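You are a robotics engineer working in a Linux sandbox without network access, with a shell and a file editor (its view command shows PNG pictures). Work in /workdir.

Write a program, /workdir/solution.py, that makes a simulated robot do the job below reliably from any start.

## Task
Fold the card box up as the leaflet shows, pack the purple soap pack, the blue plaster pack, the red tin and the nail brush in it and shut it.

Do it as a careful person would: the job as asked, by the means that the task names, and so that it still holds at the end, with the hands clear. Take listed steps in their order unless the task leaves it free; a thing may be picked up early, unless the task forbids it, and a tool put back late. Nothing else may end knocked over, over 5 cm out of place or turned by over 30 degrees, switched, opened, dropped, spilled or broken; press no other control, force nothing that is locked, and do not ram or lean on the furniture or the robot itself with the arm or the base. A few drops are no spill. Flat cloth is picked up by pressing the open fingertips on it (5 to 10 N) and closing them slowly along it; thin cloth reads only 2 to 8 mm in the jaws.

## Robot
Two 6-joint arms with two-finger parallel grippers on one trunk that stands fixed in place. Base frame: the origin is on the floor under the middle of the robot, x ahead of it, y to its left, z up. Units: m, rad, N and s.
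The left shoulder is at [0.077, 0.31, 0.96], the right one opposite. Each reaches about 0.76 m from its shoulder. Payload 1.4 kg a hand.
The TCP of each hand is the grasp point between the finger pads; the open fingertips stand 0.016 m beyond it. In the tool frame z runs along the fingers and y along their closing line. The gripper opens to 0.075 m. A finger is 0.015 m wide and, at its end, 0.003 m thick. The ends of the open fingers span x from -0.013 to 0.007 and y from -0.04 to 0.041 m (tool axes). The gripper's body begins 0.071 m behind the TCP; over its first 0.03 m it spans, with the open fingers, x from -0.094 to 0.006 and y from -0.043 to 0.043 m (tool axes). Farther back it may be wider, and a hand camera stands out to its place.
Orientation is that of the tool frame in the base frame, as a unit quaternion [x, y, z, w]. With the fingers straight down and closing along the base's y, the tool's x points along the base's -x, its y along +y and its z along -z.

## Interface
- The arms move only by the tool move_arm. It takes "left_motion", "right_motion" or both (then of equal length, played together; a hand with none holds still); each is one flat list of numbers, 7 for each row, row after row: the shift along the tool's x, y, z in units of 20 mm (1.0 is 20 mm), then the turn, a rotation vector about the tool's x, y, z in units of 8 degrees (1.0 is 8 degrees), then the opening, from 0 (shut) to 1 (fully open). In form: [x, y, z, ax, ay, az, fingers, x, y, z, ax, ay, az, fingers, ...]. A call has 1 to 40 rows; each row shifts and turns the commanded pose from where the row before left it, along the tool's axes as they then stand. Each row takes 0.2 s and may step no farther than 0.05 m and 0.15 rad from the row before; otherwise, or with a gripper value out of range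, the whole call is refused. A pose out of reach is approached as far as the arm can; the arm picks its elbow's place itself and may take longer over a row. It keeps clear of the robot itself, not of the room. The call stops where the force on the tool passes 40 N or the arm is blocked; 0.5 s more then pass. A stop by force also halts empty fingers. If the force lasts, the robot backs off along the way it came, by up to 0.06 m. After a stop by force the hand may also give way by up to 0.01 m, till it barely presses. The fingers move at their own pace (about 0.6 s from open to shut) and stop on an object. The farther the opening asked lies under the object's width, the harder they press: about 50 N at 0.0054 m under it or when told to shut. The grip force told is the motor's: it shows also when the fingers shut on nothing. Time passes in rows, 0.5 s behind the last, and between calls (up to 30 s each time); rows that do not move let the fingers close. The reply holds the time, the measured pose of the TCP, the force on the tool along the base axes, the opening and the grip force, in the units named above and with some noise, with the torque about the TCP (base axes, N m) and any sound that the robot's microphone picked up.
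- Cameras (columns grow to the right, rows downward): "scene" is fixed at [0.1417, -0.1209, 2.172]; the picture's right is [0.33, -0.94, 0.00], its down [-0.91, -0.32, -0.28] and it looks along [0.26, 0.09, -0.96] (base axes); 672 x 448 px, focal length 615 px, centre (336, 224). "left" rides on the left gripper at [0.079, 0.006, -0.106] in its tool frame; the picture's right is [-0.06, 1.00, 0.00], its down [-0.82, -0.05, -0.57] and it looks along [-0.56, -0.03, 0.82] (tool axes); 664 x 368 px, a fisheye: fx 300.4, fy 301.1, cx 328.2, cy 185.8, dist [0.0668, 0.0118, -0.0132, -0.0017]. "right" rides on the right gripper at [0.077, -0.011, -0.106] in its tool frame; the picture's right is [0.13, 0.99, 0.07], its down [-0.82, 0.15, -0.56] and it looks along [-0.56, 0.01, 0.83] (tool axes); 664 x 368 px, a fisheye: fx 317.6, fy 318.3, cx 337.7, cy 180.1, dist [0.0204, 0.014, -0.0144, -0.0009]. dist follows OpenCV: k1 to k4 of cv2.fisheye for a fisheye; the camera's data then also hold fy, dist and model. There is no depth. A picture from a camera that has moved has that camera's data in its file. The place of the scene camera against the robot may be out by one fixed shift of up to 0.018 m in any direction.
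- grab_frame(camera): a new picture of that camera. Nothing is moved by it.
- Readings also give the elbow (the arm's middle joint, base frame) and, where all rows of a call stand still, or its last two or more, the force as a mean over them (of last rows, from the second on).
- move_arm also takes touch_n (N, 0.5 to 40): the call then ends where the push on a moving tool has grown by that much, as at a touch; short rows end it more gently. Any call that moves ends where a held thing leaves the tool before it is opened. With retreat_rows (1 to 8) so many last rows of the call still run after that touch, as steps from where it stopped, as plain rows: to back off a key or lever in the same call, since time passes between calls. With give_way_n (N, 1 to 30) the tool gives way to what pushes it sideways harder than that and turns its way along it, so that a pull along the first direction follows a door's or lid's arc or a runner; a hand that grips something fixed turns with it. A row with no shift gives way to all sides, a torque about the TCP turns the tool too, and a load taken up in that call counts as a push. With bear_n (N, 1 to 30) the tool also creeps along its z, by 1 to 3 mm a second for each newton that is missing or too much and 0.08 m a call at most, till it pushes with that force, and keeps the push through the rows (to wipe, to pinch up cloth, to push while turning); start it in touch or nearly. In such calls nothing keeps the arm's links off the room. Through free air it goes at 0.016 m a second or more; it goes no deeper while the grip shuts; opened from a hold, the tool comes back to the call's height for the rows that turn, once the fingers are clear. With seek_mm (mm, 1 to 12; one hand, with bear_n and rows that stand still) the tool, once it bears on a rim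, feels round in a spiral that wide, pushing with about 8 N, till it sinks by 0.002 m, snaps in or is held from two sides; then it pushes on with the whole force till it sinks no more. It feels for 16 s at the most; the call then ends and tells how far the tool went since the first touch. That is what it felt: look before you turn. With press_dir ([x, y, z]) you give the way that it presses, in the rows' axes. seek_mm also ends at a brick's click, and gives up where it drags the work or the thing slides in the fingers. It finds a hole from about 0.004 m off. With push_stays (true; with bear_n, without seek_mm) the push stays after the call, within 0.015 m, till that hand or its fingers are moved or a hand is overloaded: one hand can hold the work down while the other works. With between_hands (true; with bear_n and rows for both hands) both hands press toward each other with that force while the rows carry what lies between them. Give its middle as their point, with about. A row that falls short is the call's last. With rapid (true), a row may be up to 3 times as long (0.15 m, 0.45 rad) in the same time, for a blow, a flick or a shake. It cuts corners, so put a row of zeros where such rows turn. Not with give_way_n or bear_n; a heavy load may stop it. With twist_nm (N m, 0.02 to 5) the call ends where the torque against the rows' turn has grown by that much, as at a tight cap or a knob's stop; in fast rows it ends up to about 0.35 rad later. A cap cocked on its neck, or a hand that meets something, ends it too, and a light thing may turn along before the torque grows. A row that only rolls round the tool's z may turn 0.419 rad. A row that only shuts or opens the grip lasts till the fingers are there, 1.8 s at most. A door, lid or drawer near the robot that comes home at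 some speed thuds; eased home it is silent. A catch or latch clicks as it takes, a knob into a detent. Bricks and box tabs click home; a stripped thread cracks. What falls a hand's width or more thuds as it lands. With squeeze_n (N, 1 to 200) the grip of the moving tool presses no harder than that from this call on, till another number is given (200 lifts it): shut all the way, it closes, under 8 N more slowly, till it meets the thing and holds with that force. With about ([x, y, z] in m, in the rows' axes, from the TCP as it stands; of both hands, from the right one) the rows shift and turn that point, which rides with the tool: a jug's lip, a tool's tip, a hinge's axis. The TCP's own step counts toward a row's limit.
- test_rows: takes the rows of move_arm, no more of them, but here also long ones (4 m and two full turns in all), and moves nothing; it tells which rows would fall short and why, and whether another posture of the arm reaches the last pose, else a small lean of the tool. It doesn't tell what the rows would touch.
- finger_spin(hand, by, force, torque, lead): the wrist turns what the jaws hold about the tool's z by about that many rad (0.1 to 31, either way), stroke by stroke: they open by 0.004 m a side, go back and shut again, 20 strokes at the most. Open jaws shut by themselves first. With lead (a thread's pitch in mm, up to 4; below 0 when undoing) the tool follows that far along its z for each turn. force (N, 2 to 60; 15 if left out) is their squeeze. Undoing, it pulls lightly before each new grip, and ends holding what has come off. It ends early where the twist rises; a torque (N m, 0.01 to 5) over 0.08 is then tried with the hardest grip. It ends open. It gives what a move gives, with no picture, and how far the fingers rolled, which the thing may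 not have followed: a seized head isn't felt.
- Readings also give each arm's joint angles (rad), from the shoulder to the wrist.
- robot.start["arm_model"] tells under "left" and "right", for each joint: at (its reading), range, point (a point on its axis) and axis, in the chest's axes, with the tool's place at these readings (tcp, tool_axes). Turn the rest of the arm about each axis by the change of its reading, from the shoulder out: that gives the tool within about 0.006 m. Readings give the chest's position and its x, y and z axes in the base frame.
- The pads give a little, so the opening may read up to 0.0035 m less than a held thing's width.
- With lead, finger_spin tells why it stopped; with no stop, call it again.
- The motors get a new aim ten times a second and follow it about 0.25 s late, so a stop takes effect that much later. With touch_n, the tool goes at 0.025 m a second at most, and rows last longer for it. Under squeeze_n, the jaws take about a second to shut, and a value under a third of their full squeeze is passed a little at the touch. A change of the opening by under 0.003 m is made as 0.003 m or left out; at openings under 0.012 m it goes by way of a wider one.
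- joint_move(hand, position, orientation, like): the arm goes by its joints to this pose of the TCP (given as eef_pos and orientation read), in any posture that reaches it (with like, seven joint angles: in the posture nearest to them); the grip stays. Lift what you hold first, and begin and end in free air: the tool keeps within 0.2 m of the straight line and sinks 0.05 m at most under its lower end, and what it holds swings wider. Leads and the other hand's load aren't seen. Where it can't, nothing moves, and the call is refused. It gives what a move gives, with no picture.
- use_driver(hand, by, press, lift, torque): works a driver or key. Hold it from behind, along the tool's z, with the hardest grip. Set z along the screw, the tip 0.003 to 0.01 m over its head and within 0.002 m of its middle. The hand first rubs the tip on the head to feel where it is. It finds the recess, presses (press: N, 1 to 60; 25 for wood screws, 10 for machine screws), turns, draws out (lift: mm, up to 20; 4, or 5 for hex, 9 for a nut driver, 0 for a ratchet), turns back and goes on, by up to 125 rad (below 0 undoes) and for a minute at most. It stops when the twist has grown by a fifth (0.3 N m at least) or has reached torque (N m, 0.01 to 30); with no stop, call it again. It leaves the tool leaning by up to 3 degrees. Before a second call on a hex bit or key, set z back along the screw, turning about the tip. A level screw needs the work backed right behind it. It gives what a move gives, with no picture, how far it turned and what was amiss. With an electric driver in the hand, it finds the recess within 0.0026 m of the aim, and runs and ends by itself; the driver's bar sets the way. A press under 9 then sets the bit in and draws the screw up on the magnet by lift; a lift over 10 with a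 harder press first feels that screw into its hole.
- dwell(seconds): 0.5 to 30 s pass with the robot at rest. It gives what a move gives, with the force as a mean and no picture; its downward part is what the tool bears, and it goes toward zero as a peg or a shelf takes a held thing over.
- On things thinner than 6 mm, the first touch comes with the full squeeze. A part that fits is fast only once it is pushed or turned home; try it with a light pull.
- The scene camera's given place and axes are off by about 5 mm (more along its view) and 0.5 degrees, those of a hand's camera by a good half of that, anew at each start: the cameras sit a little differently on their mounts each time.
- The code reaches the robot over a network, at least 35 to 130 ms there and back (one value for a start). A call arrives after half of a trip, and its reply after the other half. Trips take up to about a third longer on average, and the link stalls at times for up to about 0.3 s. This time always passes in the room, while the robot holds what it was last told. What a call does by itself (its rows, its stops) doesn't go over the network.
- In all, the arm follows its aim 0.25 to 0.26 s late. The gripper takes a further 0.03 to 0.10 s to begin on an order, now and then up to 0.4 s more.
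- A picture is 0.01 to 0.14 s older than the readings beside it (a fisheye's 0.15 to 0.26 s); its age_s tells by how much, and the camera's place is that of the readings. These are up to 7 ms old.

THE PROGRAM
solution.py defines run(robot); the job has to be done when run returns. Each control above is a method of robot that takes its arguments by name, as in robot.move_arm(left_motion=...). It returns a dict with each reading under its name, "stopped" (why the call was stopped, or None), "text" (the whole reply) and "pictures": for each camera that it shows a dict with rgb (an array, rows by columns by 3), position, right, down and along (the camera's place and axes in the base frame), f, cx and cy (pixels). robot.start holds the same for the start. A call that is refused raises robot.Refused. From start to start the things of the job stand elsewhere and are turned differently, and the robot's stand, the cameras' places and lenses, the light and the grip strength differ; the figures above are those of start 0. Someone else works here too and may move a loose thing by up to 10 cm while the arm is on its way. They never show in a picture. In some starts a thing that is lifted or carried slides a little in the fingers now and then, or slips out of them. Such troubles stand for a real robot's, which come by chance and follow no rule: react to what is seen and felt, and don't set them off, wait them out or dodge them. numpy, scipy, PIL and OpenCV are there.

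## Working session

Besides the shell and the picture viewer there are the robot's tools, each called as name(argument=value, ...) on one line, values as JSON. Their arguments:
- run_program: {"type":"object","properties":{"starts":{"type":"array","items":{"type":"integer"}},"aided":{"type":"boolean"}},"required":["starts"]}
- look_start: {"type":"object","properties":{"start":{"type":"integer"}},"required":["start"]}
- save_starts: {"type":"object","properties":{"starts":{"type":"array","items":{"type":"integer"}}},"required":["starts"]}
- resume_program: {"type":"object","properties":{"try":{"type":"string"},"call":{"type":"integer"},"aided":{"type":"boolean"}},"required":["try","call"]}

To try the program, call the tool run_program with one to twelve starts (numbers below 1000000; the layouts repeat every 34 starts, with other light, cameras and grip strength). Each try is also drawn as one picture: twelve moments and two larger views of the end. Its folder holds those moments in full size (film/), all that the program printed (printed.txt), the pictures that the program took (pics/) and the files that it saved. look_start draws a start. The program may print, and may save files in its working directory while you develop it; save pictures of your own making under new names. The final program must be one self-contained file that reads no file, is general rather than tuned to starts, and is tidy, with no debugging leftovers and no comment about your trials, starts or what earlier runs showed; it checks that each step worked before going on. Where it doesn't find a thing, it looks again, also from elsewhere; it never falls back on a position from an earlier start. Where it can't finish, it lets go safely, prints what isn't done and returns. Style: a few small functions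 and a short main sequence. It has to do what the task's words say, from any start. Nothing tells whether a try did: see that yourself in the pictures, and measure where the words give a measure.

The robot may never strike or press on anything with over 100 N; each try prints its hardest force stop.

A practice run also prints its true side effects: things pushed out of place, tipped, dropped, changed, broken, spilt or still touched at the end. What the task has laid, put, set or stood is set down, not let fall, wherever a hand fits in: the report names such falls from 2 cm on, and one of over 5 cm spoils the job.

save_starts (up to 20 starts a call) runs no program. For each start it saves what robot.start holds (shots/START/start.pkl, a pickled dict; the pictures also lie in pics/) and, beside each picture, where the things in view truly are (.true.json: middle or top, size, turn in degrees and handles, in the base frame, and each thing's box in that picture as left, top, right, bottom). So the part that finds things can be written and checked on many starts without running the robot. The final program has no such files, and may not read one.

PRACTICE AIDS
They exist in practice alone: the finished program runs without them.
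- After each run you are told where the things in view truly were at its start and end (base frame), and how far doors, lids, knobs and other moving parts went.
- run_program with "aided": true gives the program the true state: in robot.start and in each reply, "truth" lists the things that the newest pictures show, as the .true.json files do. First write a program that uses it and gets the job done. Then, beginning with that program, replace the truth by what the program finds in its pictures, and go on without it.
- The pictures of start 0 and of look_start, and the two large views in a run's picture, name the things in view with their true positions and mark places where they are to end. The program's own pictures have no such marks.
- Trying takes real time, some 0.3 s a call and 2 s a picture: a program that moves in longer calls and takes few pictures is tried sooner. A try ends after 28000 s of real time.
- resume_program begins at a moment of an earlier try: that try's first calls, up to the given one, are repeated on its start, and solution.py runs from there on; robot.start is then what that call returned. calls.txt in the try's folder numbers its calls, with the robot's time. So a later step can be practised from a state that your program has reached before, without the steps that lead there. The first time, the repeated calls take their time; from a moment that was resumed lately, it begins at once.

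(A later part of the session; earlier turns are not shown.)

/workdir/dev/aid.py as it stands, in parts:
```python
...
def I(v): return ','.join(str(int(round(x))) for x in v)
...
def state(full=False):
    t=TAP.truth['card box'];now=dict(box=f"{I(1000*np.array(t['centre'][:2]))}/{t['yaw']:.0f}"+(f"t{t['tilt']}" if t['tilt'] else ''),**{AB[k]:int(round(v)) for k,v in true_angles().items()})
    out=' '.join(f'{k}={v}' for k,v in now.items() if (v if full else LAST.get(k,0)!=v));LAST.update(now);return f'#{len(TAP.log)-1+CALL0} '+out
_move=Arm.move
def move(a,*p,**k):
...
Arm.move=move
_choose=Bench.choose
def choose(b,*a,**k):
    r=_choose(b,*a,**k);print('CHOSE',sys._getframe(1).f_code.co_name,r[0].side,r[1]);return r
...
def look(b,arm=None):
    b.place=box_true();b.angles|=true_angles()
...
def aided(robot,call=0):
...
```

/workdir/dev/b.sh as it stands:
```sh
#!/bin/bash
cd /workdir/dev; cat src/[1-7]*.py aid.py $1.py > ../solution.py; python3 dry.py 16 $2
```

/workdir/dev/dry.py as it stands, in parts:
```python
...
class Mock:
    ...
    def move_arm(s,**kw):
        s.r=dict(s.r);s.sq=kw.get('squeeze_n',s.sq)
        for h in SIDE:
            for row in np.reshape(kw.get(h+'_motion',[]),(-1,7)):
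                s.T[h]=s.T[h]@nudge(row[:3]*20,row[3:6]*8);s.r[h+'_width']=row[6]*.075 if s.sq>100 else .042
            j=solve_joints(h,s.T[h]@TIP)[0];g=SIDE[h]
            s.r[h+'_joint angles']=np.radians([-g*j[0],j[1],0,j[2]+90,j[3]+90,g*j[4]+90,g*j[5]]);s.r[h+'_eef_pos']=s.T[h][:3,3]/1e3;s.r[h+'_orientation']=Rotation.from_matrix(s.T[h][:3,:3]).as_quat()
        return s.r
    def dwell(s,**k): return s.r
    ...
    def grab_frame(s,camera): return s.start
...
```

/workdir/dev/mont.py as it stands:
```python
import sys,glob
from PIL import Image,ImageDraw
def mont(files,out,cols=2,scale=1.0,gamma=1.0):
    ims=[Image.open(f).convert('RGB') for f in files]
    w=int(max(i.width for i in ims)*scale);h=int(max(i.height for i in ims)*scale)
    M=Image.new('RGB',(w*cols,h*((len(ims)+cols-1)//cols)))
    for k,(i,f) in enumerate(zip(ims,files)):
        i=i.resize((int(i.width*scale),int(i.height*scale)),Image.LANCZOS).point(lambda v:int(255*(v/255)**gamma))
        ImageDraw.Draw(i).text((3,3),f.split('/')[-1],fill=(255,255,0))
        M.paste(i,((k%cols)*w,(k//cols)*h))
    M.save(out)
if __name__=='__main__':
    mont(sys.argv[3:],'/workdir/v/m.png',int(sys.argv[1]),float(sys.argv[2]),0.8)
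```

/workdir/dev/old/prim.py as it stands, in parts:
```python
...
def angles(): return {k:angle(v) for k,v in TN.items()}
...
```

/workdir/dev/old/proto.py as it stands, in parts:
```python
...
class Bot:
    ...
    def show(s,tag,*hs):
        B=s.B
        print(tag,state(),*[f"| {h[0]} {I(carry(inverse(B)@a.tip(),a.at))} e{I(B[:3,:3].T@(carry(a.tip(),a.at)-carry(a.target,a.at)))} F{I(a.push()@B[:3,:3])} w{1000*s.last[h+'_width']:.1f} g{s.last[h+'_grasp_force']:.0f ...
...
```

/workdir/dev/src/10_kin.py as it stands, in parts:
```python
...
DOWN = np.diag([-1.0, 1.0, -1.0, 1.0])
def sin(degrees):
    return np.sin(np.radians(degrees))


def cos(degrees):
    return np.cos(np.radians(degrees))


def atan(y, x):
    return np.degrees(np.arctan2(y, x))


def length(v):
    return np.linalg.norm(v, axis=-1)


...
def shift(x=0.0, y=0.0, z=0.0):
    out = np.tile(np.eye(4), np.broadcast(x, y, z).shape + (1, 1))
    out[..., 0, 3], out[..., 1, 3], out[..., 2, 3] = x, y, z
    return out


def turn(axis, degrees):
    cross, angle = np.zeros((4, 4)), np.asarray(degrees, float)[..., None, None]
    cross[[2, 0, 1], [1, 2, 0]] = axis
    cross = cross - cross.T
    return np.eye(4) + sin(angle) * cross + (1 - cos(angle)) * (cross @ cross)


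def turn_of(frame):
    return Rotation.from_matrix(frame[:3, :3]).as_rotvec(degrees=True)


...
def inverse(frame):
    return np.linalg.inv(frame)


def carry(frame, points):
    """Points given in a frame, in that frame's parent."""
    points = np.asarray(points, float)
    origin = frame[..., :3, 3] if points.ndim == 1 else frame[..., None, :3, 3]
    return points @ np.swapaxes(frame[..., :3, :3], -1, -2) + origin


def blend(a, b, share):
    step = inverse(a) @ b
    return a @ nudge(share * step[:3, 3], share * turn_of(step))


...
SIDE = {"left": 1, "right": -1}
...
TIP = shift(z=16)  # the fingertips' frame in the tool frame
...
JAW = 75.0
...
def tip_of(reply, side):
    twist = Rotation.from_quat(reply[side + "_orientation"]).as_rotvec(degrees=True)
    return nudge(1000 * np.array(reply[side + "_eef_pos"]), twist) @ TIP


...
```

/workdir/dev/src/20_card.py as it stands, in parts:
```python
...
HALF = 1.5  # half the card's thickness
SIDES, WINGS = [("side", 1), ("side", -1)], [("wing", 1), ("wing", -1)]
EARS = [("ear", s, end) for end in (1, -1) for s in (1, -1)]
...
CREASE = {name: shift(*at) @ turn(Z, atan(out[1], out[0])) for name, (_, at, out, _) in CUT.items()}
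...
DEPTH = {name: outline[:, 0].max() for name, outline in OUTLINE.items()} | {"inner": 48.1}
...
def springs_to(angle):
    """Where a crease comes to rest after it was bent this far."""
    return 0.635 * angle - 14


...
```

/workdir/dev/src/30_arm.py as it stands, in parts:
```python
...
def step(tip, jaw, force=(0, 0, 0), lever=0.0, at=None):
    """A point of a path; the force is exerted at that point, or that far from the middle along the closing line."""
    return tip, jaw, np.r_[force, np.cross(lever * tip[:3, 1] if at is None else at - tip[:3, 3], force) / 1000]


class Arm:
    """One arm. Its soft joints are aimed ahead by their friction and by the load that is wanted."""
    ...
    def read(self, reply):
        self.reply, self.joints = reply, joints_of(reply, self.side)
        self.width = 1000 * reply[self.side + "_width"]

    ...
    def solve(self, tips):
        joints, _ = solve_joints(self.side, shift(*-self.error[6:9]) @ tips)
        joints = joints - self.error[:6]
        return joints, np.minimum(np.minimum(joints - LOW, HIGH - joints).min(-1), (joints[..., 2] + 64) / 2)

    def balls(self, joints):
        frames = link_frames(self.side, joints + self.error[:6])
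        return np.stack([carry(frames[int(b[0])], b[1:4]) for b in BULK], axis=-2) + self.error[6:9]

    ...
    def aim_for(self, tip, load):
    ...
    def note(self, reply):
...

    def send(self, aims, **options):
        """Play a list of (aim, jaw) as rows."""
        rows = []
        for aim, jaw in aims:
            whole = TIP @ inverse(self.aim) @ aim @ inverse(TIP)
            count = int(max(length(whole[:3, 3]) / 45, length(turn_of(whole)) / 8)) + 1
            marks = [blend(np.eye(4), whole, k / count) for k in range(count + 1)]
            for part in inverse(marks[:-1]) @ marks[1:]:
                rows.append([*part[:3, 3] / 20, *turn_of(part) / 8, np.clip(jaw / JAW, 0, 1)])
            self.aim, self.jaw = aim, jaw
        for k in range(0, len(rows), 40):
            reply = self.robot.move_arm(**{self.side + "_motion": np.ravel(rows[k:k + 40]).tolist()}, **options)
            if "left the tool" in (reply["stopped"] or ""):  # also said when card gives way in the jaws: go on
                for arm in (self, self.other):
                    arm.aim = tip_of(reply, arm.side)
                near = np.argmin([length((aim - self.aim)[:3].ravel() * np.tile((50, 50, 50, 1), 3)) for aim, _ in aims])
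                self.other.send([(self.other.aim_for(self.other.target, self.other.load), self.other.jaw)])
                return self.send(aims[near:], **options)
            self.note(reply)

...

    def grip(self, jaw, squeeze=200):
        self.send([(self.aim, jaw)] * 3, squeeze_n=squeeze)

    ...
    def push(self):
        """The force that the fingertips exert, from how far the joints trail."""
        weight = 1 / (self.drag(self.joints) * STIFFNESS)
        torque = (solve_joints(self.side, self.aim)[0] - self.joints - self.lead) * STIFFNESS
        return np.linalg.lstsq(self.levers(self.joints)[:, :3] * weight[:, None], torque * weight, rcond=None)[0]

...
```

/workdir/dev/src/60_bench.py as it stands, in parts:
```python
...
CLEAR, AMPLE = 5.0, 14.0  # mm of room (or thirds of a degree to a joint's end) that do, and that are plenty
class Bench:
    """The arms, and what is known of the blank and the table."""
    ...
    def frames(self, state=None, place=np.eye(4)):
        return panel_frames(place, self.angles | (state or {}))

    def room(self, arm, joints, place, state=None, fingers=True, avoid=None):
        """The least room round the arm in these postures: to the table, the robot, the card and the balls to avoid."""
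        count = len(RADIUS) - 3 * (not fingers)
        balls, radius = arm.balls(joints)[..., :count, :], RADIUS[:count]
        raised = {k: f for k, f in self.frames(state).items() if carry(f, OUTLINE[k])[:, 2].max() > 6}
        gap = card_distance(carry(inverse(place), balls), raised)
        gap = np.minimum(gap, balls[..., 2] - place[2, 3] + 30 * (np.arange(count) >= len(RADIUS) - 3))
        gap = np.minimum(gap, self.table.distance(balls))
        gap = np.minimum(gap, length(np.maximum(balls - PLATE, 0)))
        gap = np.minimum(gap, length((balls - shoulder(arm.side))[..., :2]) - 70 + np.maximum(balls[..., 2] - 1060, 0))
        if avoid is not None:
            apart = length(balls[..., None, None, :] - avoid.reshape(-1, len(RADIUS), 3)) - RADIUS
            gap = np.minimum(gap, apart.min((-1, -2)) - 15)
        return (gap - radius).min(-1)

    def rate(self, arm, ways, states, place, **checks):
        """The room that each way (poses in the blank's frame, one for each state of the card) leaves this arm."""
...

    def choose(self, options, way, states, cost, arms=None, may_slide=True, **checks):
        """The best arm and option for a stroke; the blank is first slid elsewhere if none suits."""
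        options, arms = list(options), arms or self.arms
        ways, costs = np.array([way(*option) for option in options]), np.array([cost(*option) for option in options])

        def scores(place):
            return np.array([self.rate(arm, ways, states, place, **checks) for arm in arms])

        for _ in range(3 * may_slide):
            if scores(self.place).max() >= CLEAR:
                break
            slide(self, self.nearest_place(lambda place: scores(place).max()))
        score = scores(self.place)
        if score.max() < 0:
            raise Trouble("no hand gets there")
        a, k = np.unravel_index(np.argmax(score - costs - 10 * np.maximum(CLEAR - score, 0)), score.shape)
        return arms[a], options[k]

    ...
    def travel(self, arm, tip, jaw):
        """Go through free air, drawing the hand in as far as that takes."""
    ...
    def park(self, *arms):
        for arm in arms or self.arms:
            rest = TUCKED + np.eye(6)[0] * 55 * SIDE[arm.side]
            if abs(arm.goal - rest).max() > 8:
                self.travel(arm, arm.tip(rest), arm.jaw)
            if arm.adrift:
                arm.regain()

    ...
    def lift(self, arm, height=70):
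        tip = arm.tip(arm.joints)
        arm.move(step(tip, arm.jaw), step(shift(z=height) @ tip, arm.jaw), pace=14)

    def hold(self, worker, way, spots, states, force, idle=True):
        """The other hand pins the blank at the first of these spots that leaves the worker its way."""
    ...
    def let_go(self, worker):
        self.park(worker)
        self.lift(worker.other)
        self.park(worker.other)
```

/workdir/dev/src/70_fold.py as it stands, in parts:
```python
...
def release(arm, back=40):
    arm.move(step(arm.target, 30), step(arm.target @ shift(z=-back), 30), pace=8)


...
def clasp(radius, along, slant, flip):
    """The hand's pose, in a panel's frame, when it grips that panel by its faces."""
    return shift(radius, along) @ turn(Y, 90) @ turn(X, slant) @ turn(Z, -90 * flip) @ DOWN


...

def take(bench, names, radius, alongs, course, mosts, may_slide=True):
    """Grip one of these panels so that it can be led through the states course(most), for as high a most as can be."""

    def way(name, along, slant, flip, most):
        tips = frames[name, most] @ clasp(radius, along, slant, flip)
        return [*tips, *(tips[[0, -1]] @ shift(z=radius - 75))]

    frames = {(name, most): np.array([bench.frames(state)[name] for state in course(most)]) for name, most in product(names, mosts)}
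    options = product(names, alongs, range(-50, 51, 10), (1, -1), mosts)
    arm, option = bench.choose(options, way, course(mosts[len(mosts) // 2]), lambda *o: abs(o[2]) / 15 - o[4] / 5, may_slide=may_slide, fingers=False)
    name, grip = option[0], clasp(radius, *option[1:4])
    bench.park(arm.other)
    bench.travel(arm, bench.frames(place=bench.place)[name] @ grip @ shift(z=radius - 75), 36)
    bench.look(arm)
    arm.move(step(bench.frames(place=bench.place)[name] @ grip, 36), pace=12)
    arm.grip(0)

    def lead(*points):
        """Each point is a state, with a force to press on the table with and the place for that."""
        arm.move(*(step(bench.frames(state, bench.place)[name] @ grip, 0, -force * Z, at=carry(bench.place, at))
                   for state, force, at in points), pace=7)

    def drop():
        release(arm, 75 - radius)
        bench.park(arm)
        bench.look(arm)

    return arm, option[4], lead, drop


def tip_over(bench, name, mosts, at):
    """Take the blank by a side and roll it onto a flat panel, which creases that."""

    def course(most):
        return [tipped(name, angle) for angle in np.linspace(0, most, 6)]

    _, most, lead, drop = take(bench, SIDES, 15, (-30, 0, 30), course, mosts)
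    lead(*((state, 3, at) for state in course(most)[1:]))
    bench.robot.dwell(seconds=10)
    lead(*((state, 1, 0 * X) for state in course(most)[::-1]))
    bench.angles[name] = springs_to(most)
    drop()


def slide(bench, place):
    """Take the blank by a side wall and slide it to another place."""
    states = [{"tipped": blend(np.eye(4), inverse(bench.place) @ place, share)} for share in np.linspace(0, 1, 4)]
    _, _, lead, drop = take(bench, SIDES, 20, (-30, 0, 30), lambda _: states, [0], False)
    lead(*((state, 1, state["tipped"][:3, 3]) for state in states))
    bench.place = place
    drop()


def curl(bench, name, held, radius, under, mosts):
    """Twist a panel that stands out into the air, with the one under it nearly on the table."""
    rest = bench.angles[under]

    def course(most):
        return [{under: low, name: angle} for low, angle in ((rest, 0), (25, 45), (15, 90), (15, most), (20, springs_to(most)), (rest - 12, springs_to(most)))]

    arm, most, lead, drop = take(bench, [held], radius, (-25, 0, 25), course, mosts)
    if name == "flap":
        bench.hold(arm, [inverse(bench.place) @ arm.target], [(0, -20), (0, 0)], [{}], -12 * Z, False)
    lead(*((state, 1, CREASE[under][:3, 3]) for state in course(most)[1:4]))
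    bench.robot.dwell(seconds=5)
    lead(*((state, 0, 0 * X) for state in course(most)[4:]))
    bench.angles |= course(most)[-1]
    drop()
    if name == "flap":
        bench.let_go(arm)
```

```bash
cd /workdir/dev
python3 - <<'E'
import re
s=open('src/30_arm.py').read()
a=s.index('    def send(self');b=s.index('    def grip(self')
s=s[:a]+'''    def send(self, aims, **options):
        play({self: aims}, **options)

    def move(self, *path, **options):
        together({self: path}, **options)

'''+s[b:]
s+='''

def play(aims, **options):
    """Play equally long lists of (aim, jaw), one for each arm that moves, as rows."""
    rows, first = {arm: [] for arm in aims}, next(iter(aims))
    for point in zip(*aims.values()):
        ways = [TIP @ inverse(arm.aim) @ aim @ inverse(TIP) for arm, (aim, _) in zip(aims, point)]
        count = int(max(max(length(way[:3, 3]) / 45, length(turn_of(way)) / 8) for way in ways)) + 1
        for arm, way, (aim, jaw) in zip(aims, ways, point):
            marks = [blend(np.eye(4), way, k / count) for k in range(count + 1)]
            for part in inverse(marks[:-1]) @ marks[1:]:
                rows[arm].append([*part[:3, 3] / 20, *turn_of(part) / 8, np.clip(jaw / JAW, 0, 1)])
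            arm.aim, arm.jaw = aim, jaw
    for k in range(0, len(rows[first]), 40):
        reply = first.robot.move_arm(**{arm.side + "_motion": np.ravel(rows[arm][k:k + 40]).tolist() for arm in aims}, **options)
        if "left the tool" in (reply["stopped"] or ""):  # also said when card gives way in the jaws: go on
            for arm in (first, first.other):
                arm.aim = tip_of(reply, arm.side)
            near = np.argmin([length((aim - first.aim)[:3].ravel() * np.tile((50, 50, 50, 1), 3)) for aim, _ in aims[first]])
            if first.other not in aims:
                first.other.send([(first.other.aim_for(first.other.target, first.other.load), first.other.jaw)])
            return play({arm: rest[near:] for arm, rest in aims.items()}, **options)
        first.note(reply)


def together(paths, pace=25, **options):
    """The arms go through their steps in straight lines and in time with each other, pace mm a row."""
    aims, jaws = {arm: [] for arm in paths}, {arm: arm.jaw for arm in paths}
    for steps in zip(*paths.values()):
        count = 0
        for arm, (tip, jaw, _) in zip(paths, steps):
            way = inverse(arm.target) @ tip
            count = max(count, length(way[:3, 3]) / pace, abs(jaw - jaws[arm]) / pace, length(turn_of(way)) / min(6, pace))
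        for arm, (tip, jaw, load) in zip(paths, steps):
            start, start_load = arm.target, arm.load
            for share in np.linspace(0, 1, int(count) + 2)[1:]:
                aim = arm.aim_for(blend(start, tip, share), start_load + share * (load - start_load))
                aims[arm].append((aim, jaws[arm] + share * (jaw - jaws[arm])))
            jaws[arm] = jaw
    play({arm: way + way[-1:] for arm, way in aims.items()}, **options)
'''
open('src/30_arm.py','w').write(s)
s=open('src/70_fold.py').read()
s=s.replace("    options = product(names, alongs, range(-50, 51, 10), (1, -1), mosts)\n","    options = [option for option in product(names, alongs, range(-80, 81, 10), (1, -1), mosts) if option[2] * option[3] <= 40]\n")
a=s.index('def curl(')
s=s[:a]+'''def curl_rim(bench):
    """Twist the inner wall, which stands out into the air, with the front wall nearly on the table."""
    rest = bench.angles["front"]

    def course(most):
        return [{"front": low, "rim": angle} for low, angle in ((rest, 0), (25, 45), (15, 90), (15, most), (20, springs_to(most)), (rest - 12, springs_to(most)))]

    arm, most, lead, drop = take(bench, ["inner"], -4, (-25, 0, 25), course, (115, 130, 145))
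    lead(*((state, 1, CREASE["front"][:3, 3]) for state in course(most)[1:4]))
    bench.robot.dwell(seconds=5)
    lead(*((state, 0, 0 * X) for state in course(most)[4:]))
    bench.angles |= course(most)[-1]
    drop()


def twist(bench, name, alongs, mosts):
    """Crease a panel of the raised lid by turning it in the jaws, while the other hand pins the bottom."""

    def course(most):
        return [{name: angle} for angle in (*np.linspace(bench.angles[name], most, 5), springs_to(most))]

    arm, most, lead, drop = take(bench, [name], 18, alongs, course, mosts)
    bench.hold(arm, [inverse(bench.place) @ arm.target], [(0, 0), (0, -20), (0, -40)], [{}], -12 * Z, False)
    lead(*((state, 0, 0 * X) for state in course(most)))
    bench.angles |= course(most)[-1]
    drop()
    bench.let_go(arm)


def caliper(bench, name, state, along, lean, pitch, flip, out=0, up=0):
    """The wide open hand astride a crease of the lid from outside: one pad lies on the folded panel, the other fingertip on the lid."""
    depth = (73 * sin(lean) - 2) / cos(lean)
    crease = bench.frames(state | {name: 0})[name] @ shift(out, 0, -up)
    return crease @ turn(-Y, 90 + lean) @ shift(z=73 / 2 - HALF) @ clasp(depth, along, 180 + pitch, flip)


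def lower_lid(bench):
    """One hand swings the lid up; then both press its wings in and bring them down between the sides."""
    back, lid = bench.angles["back"], bench.angles["lid"]
    rising = [{"back": back + share * (90 - back), "lid": lid + share * max(10 - lid, 0)} for share in np.linspace(0, 1, 4)]
    poised = [{"back": 90, "lid": angle} for angle in (max(lid, 20), 32)]
    sinking = [{"back": 90, "lid": angle} for angle in (32, 42, 52, 62)]

    def swing(wing, lean, first, pitch, flip):
        pitches = [first, *np.linspace(first, pitch, 6)]
        return [caliper(bench, wing, state, 20 * wing[1], lean, p, flip, 32, up) for state, p, up in zip(rising[:1] + rising + poised, pitches, [45] + [0] * 6)]

    def close(wing, lean, pitch, flip):
        points = [(sinking[0], 32, 45), (sinking[0], 32, 0), *((state, 0, 0) for state in sinking), (sinking[-1], 25, 0), (sinking[-1], 32, 45)]
        return [caliper(bench, wing, state, 20 * wing[1], lean, pitch, flip, out, up) for state, out, up in points]

    states = sinking[:1] * 2 + sinking + sinking[-1:] * 2
    pitches = range(-75, 76, 15)
    options = [o for o in product(WINGS, (16, 22), pitches, pitches, (1, -1)) if max(o[2] * o[4], o[3] * o[4]) <= 40]
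    arm, (wing, lean, first, *style) = bench.choose(options, lambda *o: swing(*o) + close(*o[:2], *o[3:]), rising[:1] + rising + poised + states,
                                                    lambda _, lean, first, pitch, flip: (abs(first) + abs(pitch)) / 40 - lean / 3, may_slide=False, fingers=False)
    mine = (wing, lean, *style)
    options = [o for o in product([("wing", -wing[1])], (16, 22), pitches, (1, -1)) if o[2] * o[3] <= 40]
    _, its = bench.choose(options, close, states, lambda _, lean, pitch, flip: abs(pitch) / 40 - lean / 3, [arm.other], False, fingers=False,
                          avoid=arm.balls(arm.solve(bench.place @ np.array(close(*mine)))[0]))
    way = swing(wing, lean, first, *style)
    bench.hold(arm, way[:5], list(product((0, -40, 40), (-20, -45))), rising, -12 * Z)
    bench.travel(arm, bench.place @ way[0], 73)
    bench.look(arm)
    arm.move(*(step(bench.place @ tip, 73) for tip in way[:5]), pace=8)
    bench.angles |= rising[-1]
    bench.lift(arm.other)
    bench.park(arm.other)
    forward = -bench.place[:3, 1]
    arm.move(*(step(bench.place @ tip, 73, 0.7 * (forward - Z)) for tip in way[5:]), pace=8)
    bench.angles |= poised[-1]
    hands = {arm: mine, arm.other: its}
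    bench.travel(arm.other, bench.place @ close(*its)[0], 73)
    arm.other.move(step(bench.place @ close(*its)[1], 73), pace=8)
    for k in range(2, 8):
        force = {hand: (k < 6) * (-5 * option[0][1] * bench.place[:3, 0] + 0.5 * forward - 0.4 * (k - 1) * Z) for hand, option in hands.items()}
        together({hand: [step(bench.place @ close(*option)[k], 73, force[hand])] for hand, option in hands.items()}, pace=6)
        bench.robot.grab_frame(camera=arm.other.side)
    bench.angles |= sinking[-1]
    bench.park()
    bench.look(arm)
'''
open('src/70_fold.py','w').write(s)
s=open('aid.py').read()
a=s.index('_move=Arm.move');b=s.index('_choose=')
s=s[:a]+'''_together=together
def together(p,**k):
    _together(p,**k);who=sys._getframe(1).f_code.co_name
    if who=='move': who=sys._getframe(2).f_code.co_name
    if who in QUIET: return
    B=inverse(BENCH.place);o=f"{who} {state()}"
    for a in p:
        T=B@a.tip(a.joints);o+=f" |{a.side[0]} {I(T[:3,3])} e{I((T-B@a.target)[:3,3])} F{I(B[:3,:3]@a.push())} w{a.width:.1f}"
    print(o)
'''+s[b:]
open('aid.py','w').write(s)
E
cat > e1.py <<'E'
TRY=('062',323)
DRY=dict.fromkeys(SIDES+EARS+['front','rim','inner'],89)
def main(robot):
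    b=aided(robot,TRY[1])
    tip_over(b,'back',(80,90),(0,140,0));print('==',state(True))
    for w in WINGS: twist(b,w,(0,25*w[1]),(105,120,135));print('==',state(True))
    twist(b,'flap',(-40,0,40),(105,120,135));print('==',state(True))
    lower_lid(b);print('==',state(True))
E
./b.sh e1 v
```

```text
CHOSE take left (('side', -1), -30, 0, 1, 0)
SLID 371,-30,742 -29
CHOSE take left (('side', -1), 0, -10, 1, 80)
CHOSE take left (('side', -1), -30, 0, -1, 0)
SLID 371,-60,742 3
CHOSE take left (('wing', 1), 0, -80, 1, 105)
CHOSE hold right (0, 5, 0, 0)
CHOSE take left (('side', -1), -30, 0, -1, 0)
SLID 431,-60,742 -13
CHOSE take left (('wing', -1), -25, 40, 1, 120)
CHOSE hold right (0, 5, 0, 0)
CHOSE take left ('flap', 40, -30, 1, 135)
CHOSE hold right (0, 5, 0, 0)
DRY FAIL  F-1,0,1 w0.0
release #383  |l -67,223,197 e2,0,11 F2,1,-4 w30.0
== #386 box=431,-90/-21 fw=90 wt=84 iw=95 rs=89 rbe=78 rfe=90 ls=89 lbe=85 lfe=90
  File "<string>", line 959, in run
  File "<string>", line 972, in main
  File "<string>", line 866, in lower_lid
  File "<string>", line 937, in choose
  File "<string>", line 427, in choose
Trouble: no hand gets there
END #386 box=431,-90/-21 fw=90 wt=84 iw=95 rs=89 rbe=78 rfe=90 ls=89 lbe=85 lfe=90
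```

```bash
cd /workdir/dev; cat > feas.py <<'E'
"""feasibility maps: feas(label, fn(bench), angles) records first choose() call"""
import glob
exec(''.join(open(f).read() for f in sorted(glob.glob('/workdir/dev/src/[1-7]*.py'))))
import pickle
class R: start=pickle.load(open('/workdir/shots/16/start.pkl','rb'))
class Free:
    def distance(s,p): return 999+0*p[...,0]
class Got(Exception): pass
def _ch(b,options,way,states,cost,arms=None,may_slide=True,**checks):
    options=list(options);raise Got(options,np.array([way(*o) for o in options]),states,checks)
Bench.choose=_ch
def record(fn,angles):
    b=Bench(R);b.table=Free();b.place=shift(400,0,742);b.angles|=angles
    try: fn(b)
    except Got as g: return b,*g.args
def feas(label,fn,angles,keep=lambda o:True,show=None,xs=(360,420,480,540),ys=(-200,-100,0,100),yaws=range(-90,91,15)):
    b,options,ways,states,checks=record(fn,angles);m=[keep(o) for o in options];ways=ways[m];options=[o for o in options if keep(o)]
    print(label,'  cols y',ys,'yaw',yaws)
    for x in xs:
        line=f'{x} '
        for y in ys:
            for yaw in yaws:
                s=np.array([b.rate(a,ways,states,shift(x,y,742)@turn(Z,yaw),**checks) for a in b.arms])>=CLEAR
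                line+=('.LRB'[s[0].any()+2*s[1].any()] if not show or not s.any() else str(max(show(o) for o,k in zip(options,s.any(0)) if k)))
            line+=' | '
        print(line)
TRAY=dict.fromkeys(SIDES+EARS+['front','rim','inner'],89)
E
cat > /tmp/f1.py <<'E'
exec(open('/workdir/dev/feas.py').read())
feas('tip back',lambda b:tip_over(b,'back',(60,70,80,90),0),TRAY,show=lambda o:o[4]//10)
A=TRAY|{'back':43}
for w in WINGS: feas(w,lambda b:twist(b,w,(0,25*w[1]),(80,100,120)),A,show=lambda o:o[4]//20)
feas('flap',lambda b:twist(b,'flap',(-40,0,40),(80,100,120,140)),A,show=lambda o:o[4]//20)
A|={WINGS[0]:55,WINGS[1]:55,'flap':60}
for w in WINGS: feas(('swing',w),lower_lid,A,keep=lambda o:o[0]==w)
E
time python3 /tmp/f1.py
```

```text
tip back   cols y (-200, -100, 0, 100) yaw range(-90, 91, 15)
360 ...7778788... | ...87887676.. | ...7878.766.. | ...7888888... | 
420 ....77887888. | ...788.8777.. | ...8878877... | ...78888.8... | 
480 ......78879.. | ....8..78888. | ...6888.78.8. | ....88798.7.. | 
540 ......78888.. | .....7.6778.. | ....78...86.. | ....6778..6.. | 
('wing', 1)   cols y (-200, -100, 0, 100) yaw range(-90, 91, 15)
360 ......66666.. | ......56666.. | .......6666.. | 5......5666.. | 
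420 .......66666. | .......66666. | .......66666. | 5.......6666. | 
480 .......666666 | .......66666. | ........66664 | ........66666 | 
540 ........66666 | ........66666 | ........66666 | .........6666 | 
('wing', -1)   cols y (-200, -100, 0, 100) yaw range(-90, 91, 15)
360 44445........ | 55555........ | .6556........ | ...66........ | 
420 .44444....... | 555555....... | .55556....... | ...666....... | 
480 ..444566....6 | .4444555....6 | .555555.....4 | ..55556...... | 
540 .....55666566 | ..44455666546 | ..44455466566 | ..555555.6566 | 
flap   cols y (-200, -100, 0, 100) yaw range(-90, 91, 15)
360 .577764.46656 | .5677654.4666 | .5666665..566 | ..5566664.466 | 
420 ..67776.66656 | ..67776456666 | ..66766544666 | ..5666665.776 | 
480 ..57776666667 | ..57776666666 | ..56776647765 | ...6676654776 | 
540 ...6777676667 | ...6777677666 | ...6777677765 | ...5677667776 | 
('swing', ('wing', 1))   cols y (-200, -100, 0, 100) yaw range(-90, 91, 15)
360 ............. | ............. | ......L...... | .......L..... | 
420 ............. | ............. | ............. | .......L..... | 
480 ............. | ............. | ............. | ............. | 
540 ..........R.. | ............. | ............. | ............. | 
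('swing', ('wing', -1))   cols y (-200, -100, 0, 100) yaw range(-90, 91, 15)
360 ............. | ............. | ............. | .....L....... | 
420 ............. | ............. | ............. | ............. | 
480 ............. | ............. | .....L....... | ............. | 
540 ........R.... | ............. | ............. | ............. | 
real	0m13.531s
user	0m13.259s
sys	0m0.471s
```

```bash
cd /workdir/dev; cat > /tmp/f1.py <<'E'
exec(open('/workdir/dev/feas.py').read())
A=TRAY|{'back':43,WINGS[0]:55,WINGS[1]:55,'flap':60}
def cl(bench,w,angles=(32, 42, 52, 62)):
    sinking = [{"back": 90, "lid": angle} for angle in angles]
    def close(wing, al,lean, pitch, flip):
        points = [(sinking[0], 32, 25), (sinking[0], 32, 0), *((state, 0, 0) for state in sinking), (sinking[-1], 25, 0), (sinking[-1], 32, 25)]
        return [caliper(bench, wing, state, al * wing[1], lean, pitch, flip, out, up) for state, out, up in points]
    states = sinking[:1] * 2 + sinking + sinking[-1:] * 2
    bench.choose([o for o in product([w],(-20,20), (16, 22), range(-75,76,15), (1, -1)) if o[3] * o[4] <= 40],close,states,None,fingers=False)
for w in WINGS: feas(('close',w),lambda b:cl(b,w),A)
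def sw(bench,w):
    back,lid=43,0
    rising = [{"back": back + share * (90 - back), "lid": lid + share * max(10 - lid, 0)} for share in np.linspace(0, 1, 4)]
    poised = [{"back": 90, "lid": angle} for angle in (max(lid, 20), 32)]
    def swing(wing, lean, first, pitch, flip):
        pitches = [first, *np.linspace(first, pitch, 6)]
        return [caliper(bench, wing, state, 20 * wing[1], lean, p, flip, 32, up) for state, p, up in zip(rising[:1] + rising + poised, pitches, [45] + [0] * 6)]
    P=range(-75,76,15)
    bench.choose([o for o in product([w], (16, 22), P, P, (1, -1)) if max(o[2] * o[4], o[3] * o[4]) <= 40],swing,rising[:1]+rising+poised,None,fingers=False)
for w in WINGS: feas(('swing',w),lambda b:sw(b,w),A)
E
time python3 /tmp/f1.py; cd ..; python3 dev/mont.py 2 1 shots/4/pics/*scene.png shots/11/pics/*scene.png shots/27/pics/*scene.png shots/16/pics/*scene.png
```

```text
('close', ('wing', 1))   cols y (-200, -100, 0, 100) yaw range(-90, 91, 15)
360 RRRRRRRBBBBBB | RRRRRRBBLLBBB | RRRRRRLLLLLLB | RRBB..LLLLLLL | 
420 RRRRRRR.LBBBB | RRRRR..LLLLBB | RRRR...LLLLLB | BR.....LLLLLL | 
480 RRR......LBBB | RRR.....LLLBB | RR.....LLLLLB | .......LLLLLL | 
540 R.........BBB | R........LLBB | ........LLLLB | ........LLLLL | 
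('close', ('wing', -1))   cols y (-200, -100, 0, 100) yaw range(-90, 91, 15)
360 RBBBBBBRRRRRR | LBBBBBBBRRRRR | LLLLBBBBBRRRB | LLLLBBBBBBBBB | 
420 RRBBBBBBBRRRR | BBBBBBBBBRRRR | LLLBBBBBBBRBB | LLLLLBBBBBBBB | 
480 RRRBBBBBBBRRR | .LBBBBBBBBBBR | LLLLBBBBBBBBB | LLLLLLBBBBBBB | 
540 .RRRBBBBBRRRR | ...RBBBBBBBRR | .LLLLBBBBBBBB | LLLLLLLLLBBBB | 
('swing', ('wing', 1))   cols y (-200, -100, 0, 100) yaw range(-90, 91, 15)
360 ............. | ......L...... | ......LL..... | .......LL.... | 
420 ............. | ............. | ......LL..... | .......LL.... | 
480 ............. | ............. | .......L..... | .......LL.... | 
540 ..........R.. | ............. | ............. | ........L.... | 
('swing', ('wing', -1))   cols y (-200, -100, 0, 100) yaw range(-90, 91, 15)
360 ............. | ....L........ | ............. | .....L....... | 
420 ............. | ............. | .....L....... | ............. | 
480 ............. | ............. | .....L....... | ......L...... | 
540 ........R.... | ............. | ............. | ......L...... | 
real	0m6.887s
user	0m6.932s
sys	0m0.152s
```

View /workdir/v/m.png

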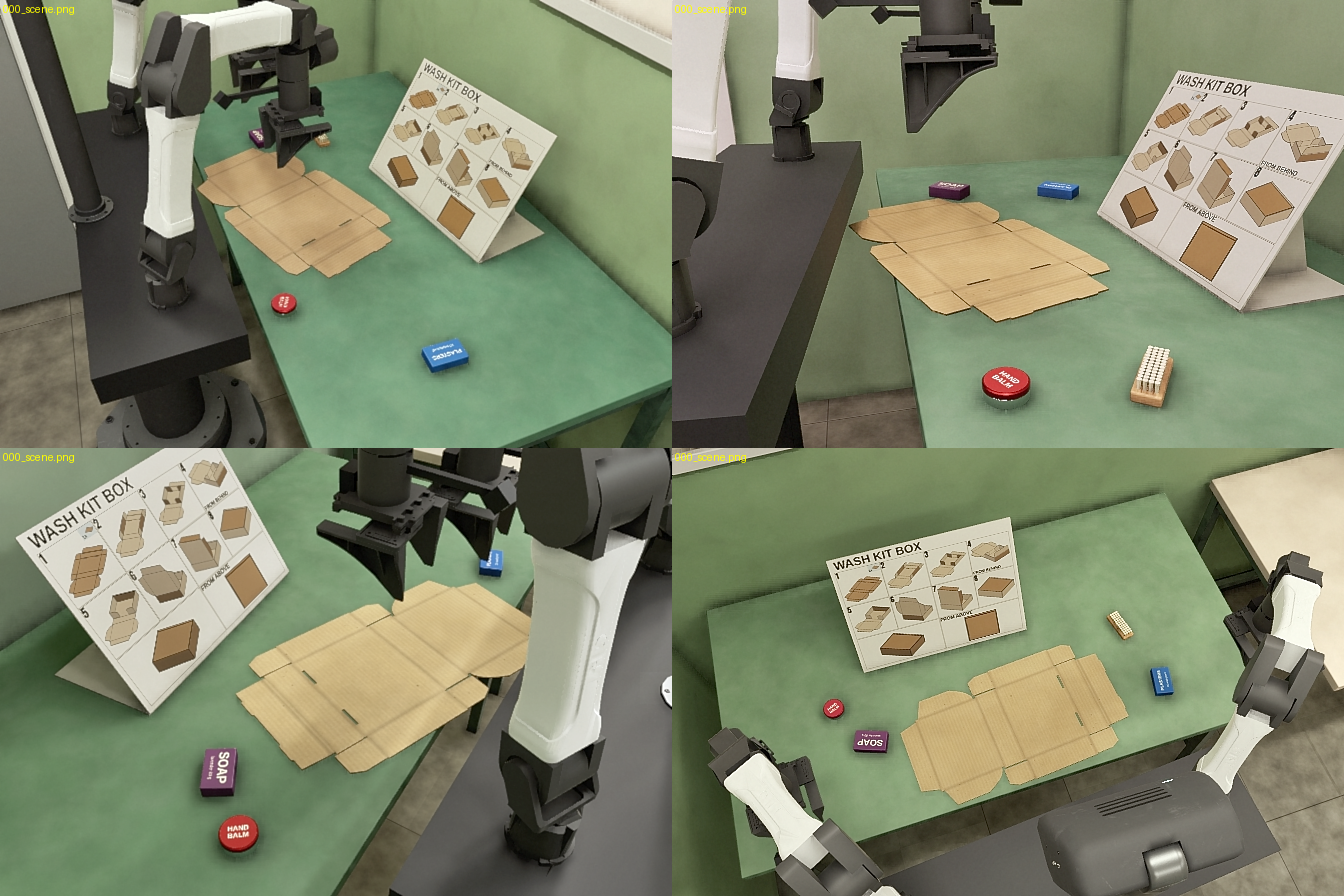

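```bash
cd /workdir/dev; python3 - <<'E'
s=open('src/70_fold.py').read()
a=s.index('def take(');b=s.index('    def lead(*points)')
s=s[:a]+'''def take(bench, names, bite, alongs, course, mosts, may_slide=True, ahead=0):
    """Grip one of these panels so that it can be led through the states course(most), for as high a most as can be.
    Jaws that come turned ahead of the panel fold it that far as they shut."""
    depth = DEPTH[names[0]]
    entry = shift(depth - bite / 2 / cos(ahead)) @ turn(-Y, ahead) @ shift(bite / 2 - depth)
    away, jaw = shift(z=-bite - 25), 36 + bite * sin(ahead) / cos(ahead)

    def way(name, along, slant, flip, most):
        tips = frames[name, most] @ clasp(depth - bite, along, slant, flip)
        return [*tips, *(tips[[0, -1]] @ away)]

    frames = {(name, most): np.array([bench.frames()[name] @ entry] + [bench.frames(state)[name] for state in course(most)])
              for name, most in product(names, mosts)}
    options = [option for option in product(names, alongs, range(-80, 81, 10), (1, -1), mosts) if option[2] * option[3] <= 50 - ahead / 3]
    arm, option = bench.choose(options, way, [{}] + course(mosts[len(mosts) // 2]), lambda *o: abs(o[2]) / 15 - o[4] / 5,
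                               may_slide=may_slide, fingers=False)
    name, grip = option[0], clasp(depth - bite, *option[1:4])
    bench.park(arm.other)
    bench.travel(arm, bench.frames(place=bench.place)[name] @ entry @ grip @ away, jaw)
    bench.look(arm)
    arm.move(step(bench.frames(place=bench.place)[name] @ entry @ grip, jaw), pace=12)

'''+s[b:]
s=s.replace('''and the place for that."""
''','''and the place for that."""
        if arm.jaw:
            arm.grip(0)
''')
s=s.replace("release(arm, 75 - radius)","release(arm, bite + 25)").replace("take(bench, SIDES, 15,","take(bench, SIDES, 36,").replace("take(bench, SIDES, 20,","take(bench, SIDES, 30,").replace('["inner"], -4,','["inner"], 52,')
s=s.replace("np.linspace(bench.angles[name], most, 5), springs_to(most))]","np.linspace(50, most, 4), springs_to(most) + 5)]")
s=s.replace("take(bench, [name], 18, alongs, course, mosts)","take(bench, [name], 22, alongs, course, mosts, ahead=50)")
a=s.index('def lower_lid(')
s=s[:a]+'''POISED = {"back": 90, "lid": 32}


def swing_lid(bench, arm, x):
    """Push the lid up and a little past upright by its top crease, and stay there."""
    back, lid = bench.angles["back"], bench.angles["lid"]
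    rising = [{"back": back + share * (90 - back), "lid": lid + share * max(10 - lid, 0)} for share in np.linspace(0, 1, 4)]
    states = rising + [{"back": 90, "lid": max(lid, 20)}, POISED]

    def way(heading, slope, slant):
        flank = atan(max(0.95 * cos(heading), 0) + 0.2 * abs(sin(heading)), 1)
        style = turn(Z, 90) @ turn(Y, flank - slope) @ turn(X, slant) @ turn(Z, 180 + heading) @ DOWN
        tips = []
        for state in states:
            top = carry(bench.frames(state)["flap"], -x * Y)
            lean = max(slope, state["back"] + state["lid"] - 90) if state["back"] == 90 else slope
            tips.append(shift(*top + (0, 5 + 20 * sin(lean), -20 * cos(lean))) @ style)
        return tips + [shift(0, 25, up) @ tips[0] for up in (0, 80)]

    options = product(range(-180, 180, 20), (-10, 5, 20), (-30, -15, 0, 15, 30))
    _, option = bench.choose(options, way, states, lambda heading, slope, slant: abs(slope) / 8 + abs(slant) / 12, [arm], False, fingers=False)
    *tips, behind, above = way(*option)
    bench.hold(arm, tips[:4], list(product((0, -40, 40), (-20, -45))), rising, -12 * Z)
    bench.travel(arm, bench.place @ above, 0)
    bench.look(arm)
    arm.move(*(step(bench.place @ tip, 0) for tip in [behind] + tips[:4]), pace=8)
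    bench.angles |= rising[-1]
    bench.lift(arm.other)
    bench.park(arm.other)
    arm.move(*(step(bench.place @ tip, 0, -0.7 * (bench.place[:3, 1] + Z)) for tip in tips[4:]), pace=8)
    bench.angles |= POISED


def lower_lid(bench):
    """Both hands press the lid's wings in and bring them down between the sides."""
    sinking = [POISED | {"lid": angle} for angle in (32, 42, 52, 62)]
    points = [(sinking[0], 32, 35), (sinking[0], 32, 0), *((state, 0, 0) for state in sinking), (sinking[-1], 25, 0), (sinking[-1], 32, 35)]

    def way(wing, along, lean, pitch, flip):
        return [caliper(bench, wing, state, along * wing[1], lean, pitch, flip, out, up) for state, out, up in points]

    def cost(wing, along, lean, pitch, flip):
        return abs(pitch) / 40 - lean / 3 - along / 10

    options = [o for o in product(WINGS, (-10, 20), (16, 22), range(-75, 76, 15), (1, -1)) if o[3] * o[4] <= 40]
    far = max(WINGS, key=lambda wing: bench.frames(place=bench.place)[wing][0, 3])
    states = [point[0] for point in points]
    arm, mine = bench.choose([o for o in options if o[0] == far], way, states, cost, fingers=False)
    _, its = bench.choose([o for o in options if o[0] != far], way, states, cost, [arm.other], False, fingers=False,
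                          avoid=arm.balls(arm.solve(bench.place @ np.array(way(*mine)))[0]))
    hands = {arm: mine, arm.other: its}
    arm = max(hands, key=lambda hand: SIDE[hand.side] * bench.place[1, 1])
    swing_lid(bench, arm, 45 * hands[arm][0][1])
    for hand in (arm.other, arm):
        if hand is arm:
            bench.lift(arm, 40)
        bench.travel(hand, bench.place @ way(*hands[hand])[0], 73)
        hand.move(step(bench.place @ way(*hands[hand])[1], 73, -0.7 * (bench.place[:3, 1] + Z)), pace=8)
    for k in range(2, 8):
        forces = {hand: (k < 6) * bench.place[:3, :3] @ (-5 * option[0][1], -0.5, 0.4 - 0.4 * k) for hand, option in hands.items()}
        together({hand: [step(bench.place @ way(*option)[k], 73, forces[hand])] for hand, option in hands.items()}, pace=6)
        bench.robot.grab_frame(camera=arm.other.side)
    bench.angles |= sinking[-1]
    bench.park()
    bench.look(arm)
'''
open('src/70_fold.py','w').write(s)
E
cat > /tmp/f1.py <<'E'
exec(open('/workdir/dev/feas.py').read())
feas('tip back',lambda b:tip_over(b,'back',(60,70,80,90),0),TRAY,show=lambda o:o[4]//10)
A=TRAY|{'back':43}
for w in WINGS: feas(w,lambda b:twist(b,w,(0,25*w[1]),(80,100,120,140)),A,show=lambda o:o[4]//20)
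feas('flap',lambda b:twist(b,'flap',(-40,0,40),(80,100,120,140)),A,show=lambda o:o[4]//20)
E
python3 /tmp/f1.py
cat > e1.py <<'E'
TRY=('062',323)
DRY=dict.fromkeys(SIDES+EARS+['front','rim','inner'],89)
def main(robot):
    b=aided(robot,TRY[1])
    tip_over(b,'back',(80,90),(0,140,0));print('==',state(True))
    slide(b,shift(420,-90,742.5)@turn(Z,25))
    for w in WINGS: twist(b,w,(0,25*w[1]),(105,120,135));print('==',state(True))
    twist(b,'flap',(-40,0,40),(105,120,135));print('==',state(True))
    lower_lid(b);print('==',state(True))
E
./b.sh e1 v
```

```text
tip back   cols y (-200, -100, 0, 100) yaw range(-90, 91, 15)
360 ...7778788... | ...87887676.. | ...7878.766.. | ...7888888... | 
420 ....77887888. | ...788.7777.. | ...8888877... | ...78889.8... | 
480 ......78889.. | ....7..78888. | ...6888.78.8. | ....88888.7.. | 
540 ......78888.. | .....7.6778.. | .....8...86.. | ....6778..6.. | 
('wing', 1)   cols y (-200, -100, 0, 100) yaw range(-90, 91, 15)
360 7777..6777776 | 77776.6777777 | 67776.6777775 | 6667...677776 | 
420 7776...677777 | 7776...677777 | 677....677777 | 666....677777 | 
480 77.....677777 | 77.....677777 | 66.....677777 | 55......67777 | 
540 7.......67777 | 6.......67777 | 5.......67777 | 4.......67777 | 
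('wing', -1)   cols y (-200, -100, 0, 100) yaw range(-90, 91, 15)
360 7777777777..7 | 67777777777.6 | 666777.557775 | 776666..44667 | 
420 7777767777567 | 6677777777757 | 6667767777777 | 7766566..4777 | 
480 6777666777777 | 5577667777777 | 6655667777777 | 7666556777777 | 
540 .676666777777 | 4446666777777 | 5555556777777 | 6665555777777 | 
flap   cols y (-200, -100, 0, 100) yaw range(-90, 91, 15)
360 .777766666656 | 6777766666666 | 6677666557666 | 6666666655566 | 
420 .677776666666 | .677776776666 | .777766577666 | .667766655776 | 
480 ..67777766667 | ..77777776666 | ..77776777766 | ..77776667776 | 
540 ...7777776667 | ..67777777666 | ..67777777766 | ...7777677776 | 
CHOSE take left (('side', -1), -30, 0, 1, 0)
SLID 371,-30,742 -29
CHOSE take left (('side', -1), 0, -10, 1, 80)
CHOSE take right (('side', -1), -30, 0, 1, 0)
SLID 420,-90,742 25
CHOSE take left (('wing', 1), 0, -50, 1, 135)
CHOSE hold right (0, 5, 0, 0)
CHOSE take right (('side', -1), -30, 0, 1, 0)
SLID 460,-90,742 17
CHOSE take left (('wing', -1), -25, 60, -1, 135)
CHOSE hold right (0, 5, 0, 0)
CHOSE take right ('flap', 0, -40, 1, 135)
DRY FAIL fe=90 ls=89 lbe=85 lfe=90
CHOSE take right ('flap', 0, -40, 1, 135)
take #380  |r 3,267,118 e3,2,-8 F-1,0,2 w62.2
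  File "<string>", line 986, in run
  File "<string>", line 999, in main
  File "<string>", line 841, in twist
  File "<string>", line 484, in hold
  File "<string>", line 964, in choose
  File "<string>", line 427, in choose
Trouble: no hand gets there
END #380 box=431,-90/-21 fw=90 wt=84 iw=95 rs=89 rbe=78 rfe=90 ls=89 lbe=85 lfe=90
```

```bash
cd /workdir/dev; python3 - <<'E'
s=open('src/70_fold.py').read()
a=s.index('def take(');b=s.index('    name, grip = option[0]')
s=s[:a]+'''def take(bench, names, bite, alongs, course, mosts, arms=None, may_slide=True, ahead=0):
    """Grip one of these panels so that it can be led through the states course(most), for the first of mosts in reach.
    Jaws that come turned ahead of the panel fold it that far as they shut."""
    depth = DEPTH[names[0]]
    entry = shift(depth - bite / 2 / cos(ahead)) @ turn(-Y, ahead) @ shift(bite / 2 - depth)
    away, jaw = shift(z=-bite - 25), 36 + bite * sin(ahead) / cos(ahead)

    def way(name, *style):
        tips = frames[name] @ clasp(depth - bite, *style)
        return [*tips, *(tips[[0, -1]] @ away)]

    options = [option for option in product(names, alongs, range(-80, 81, 10), (1, -1)) if option[2] * option[3] <= 50 - ahead / 3]
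    for most in mosts:
        frames = {name: np.array([bench.frames()[name] @ entry] + [bench.frames(state)[name] for state in course(most)]) for name in names}
        if bench.scores(np.array([way(*option) for option in options]), [{}] + course(most), bench.place, arms, fingers=False).max() >= CLEAR:
            break
    arm, option = bench.choose(options, way, [{}] + course(most), lambda *o: abs(o[2]) / 15, arms, may_slide, fingers=False)
'''+s[b:]
s=s.replace("return arm, option[4], lead, drop","return arm, most, lead, drop").replace("lambda _: states, [0], False)","lambda _: states, [0], may_slide=False)")
s=s.replace("course, mosts, ahead=50)","course, mosts, [bench.lid_arm()], ahead=50)").replace("(115, 130, 145)","(145, 130, 115)")
s=s.replace("arm = max(hands, key=lambda hand: SIDE[hand.side] * bench.place[1, 1])","arm = bench.lid_arm()")
open('src/70_fold.py','w').write(s)
s=open('src/60_bench.py').read()
s=s.replace('''    def choose(self''','''    def scores(self, ways, states, place, arms=None, **checks):
        return np.array([self.rate(arm, ways, states, place, **checks) for arm in arms or self.arms])

    def choose(self''').replace("return np.array([self.rate(arm, ways, states, place, **checks) for arm in arms])","return self.scores(ways, states, place, arms, **checks)")
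s=s.replace('''    def room(self''','''    def lid_arm(self):
        return max(self.arms, key=lambda arm: SIDE[arm.side] * self.place[1, 1])

    def room(self''')
open('src/60_bench.py','w').write(s)
E
cat > e1.py <<'E'
TRY=('062',323)
DRY=dict.fromkeys(SIDES+EARS+['front','rim','inner'],89)
def main(robot):
    b=aided(robot,TRY[1])
    tip_over(b,'back',(90,80),(0,140,0));print('==',state(True))
    slide(b,shift(440,-120,742.5)@turn(Z,20))
    for w in WINGS: twist(b,w,(0,25*w[1]),(120,105));print('==',state(True))
    twist(b,'flap',(-40,0,40),(135,120,105));print('==',state(True))
    lower_lid(b);print('==',state(True))
E
./b.sh e1 v
```

```text
CHOSE take left (('side', -1), 0, -10, -1)
CHOSE take right (('side', -1), -30, 0, 1)
SLID 440,-120,742 20
CHOSE take left (('wing', 1), 0, -60, 1)
CHOSE hold right (0, 5, 0, 0)
CHOSE take right (('side', -1), -30, 0, 1)
SLID 460,-120,742 20
CHOSE take left (('wing', -1), 0, 30, -1)
CHOSE hold right (0, 5, 0, 0)
CHOSE take left ('flap', 0, -70, 1)
CHOSE hold right (0, 5, 0, 0)
CHOSE lower_lid left (('wing', 1), 20, 22, -30, 1)
CHOSE lower_lid right (('wing', -1), 20, 22, 0, 1)
CHOSE swing_lid left (-60, -10, 0)
CHOSE hold right (0, 5, 25, 70)
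dry ok 2
```

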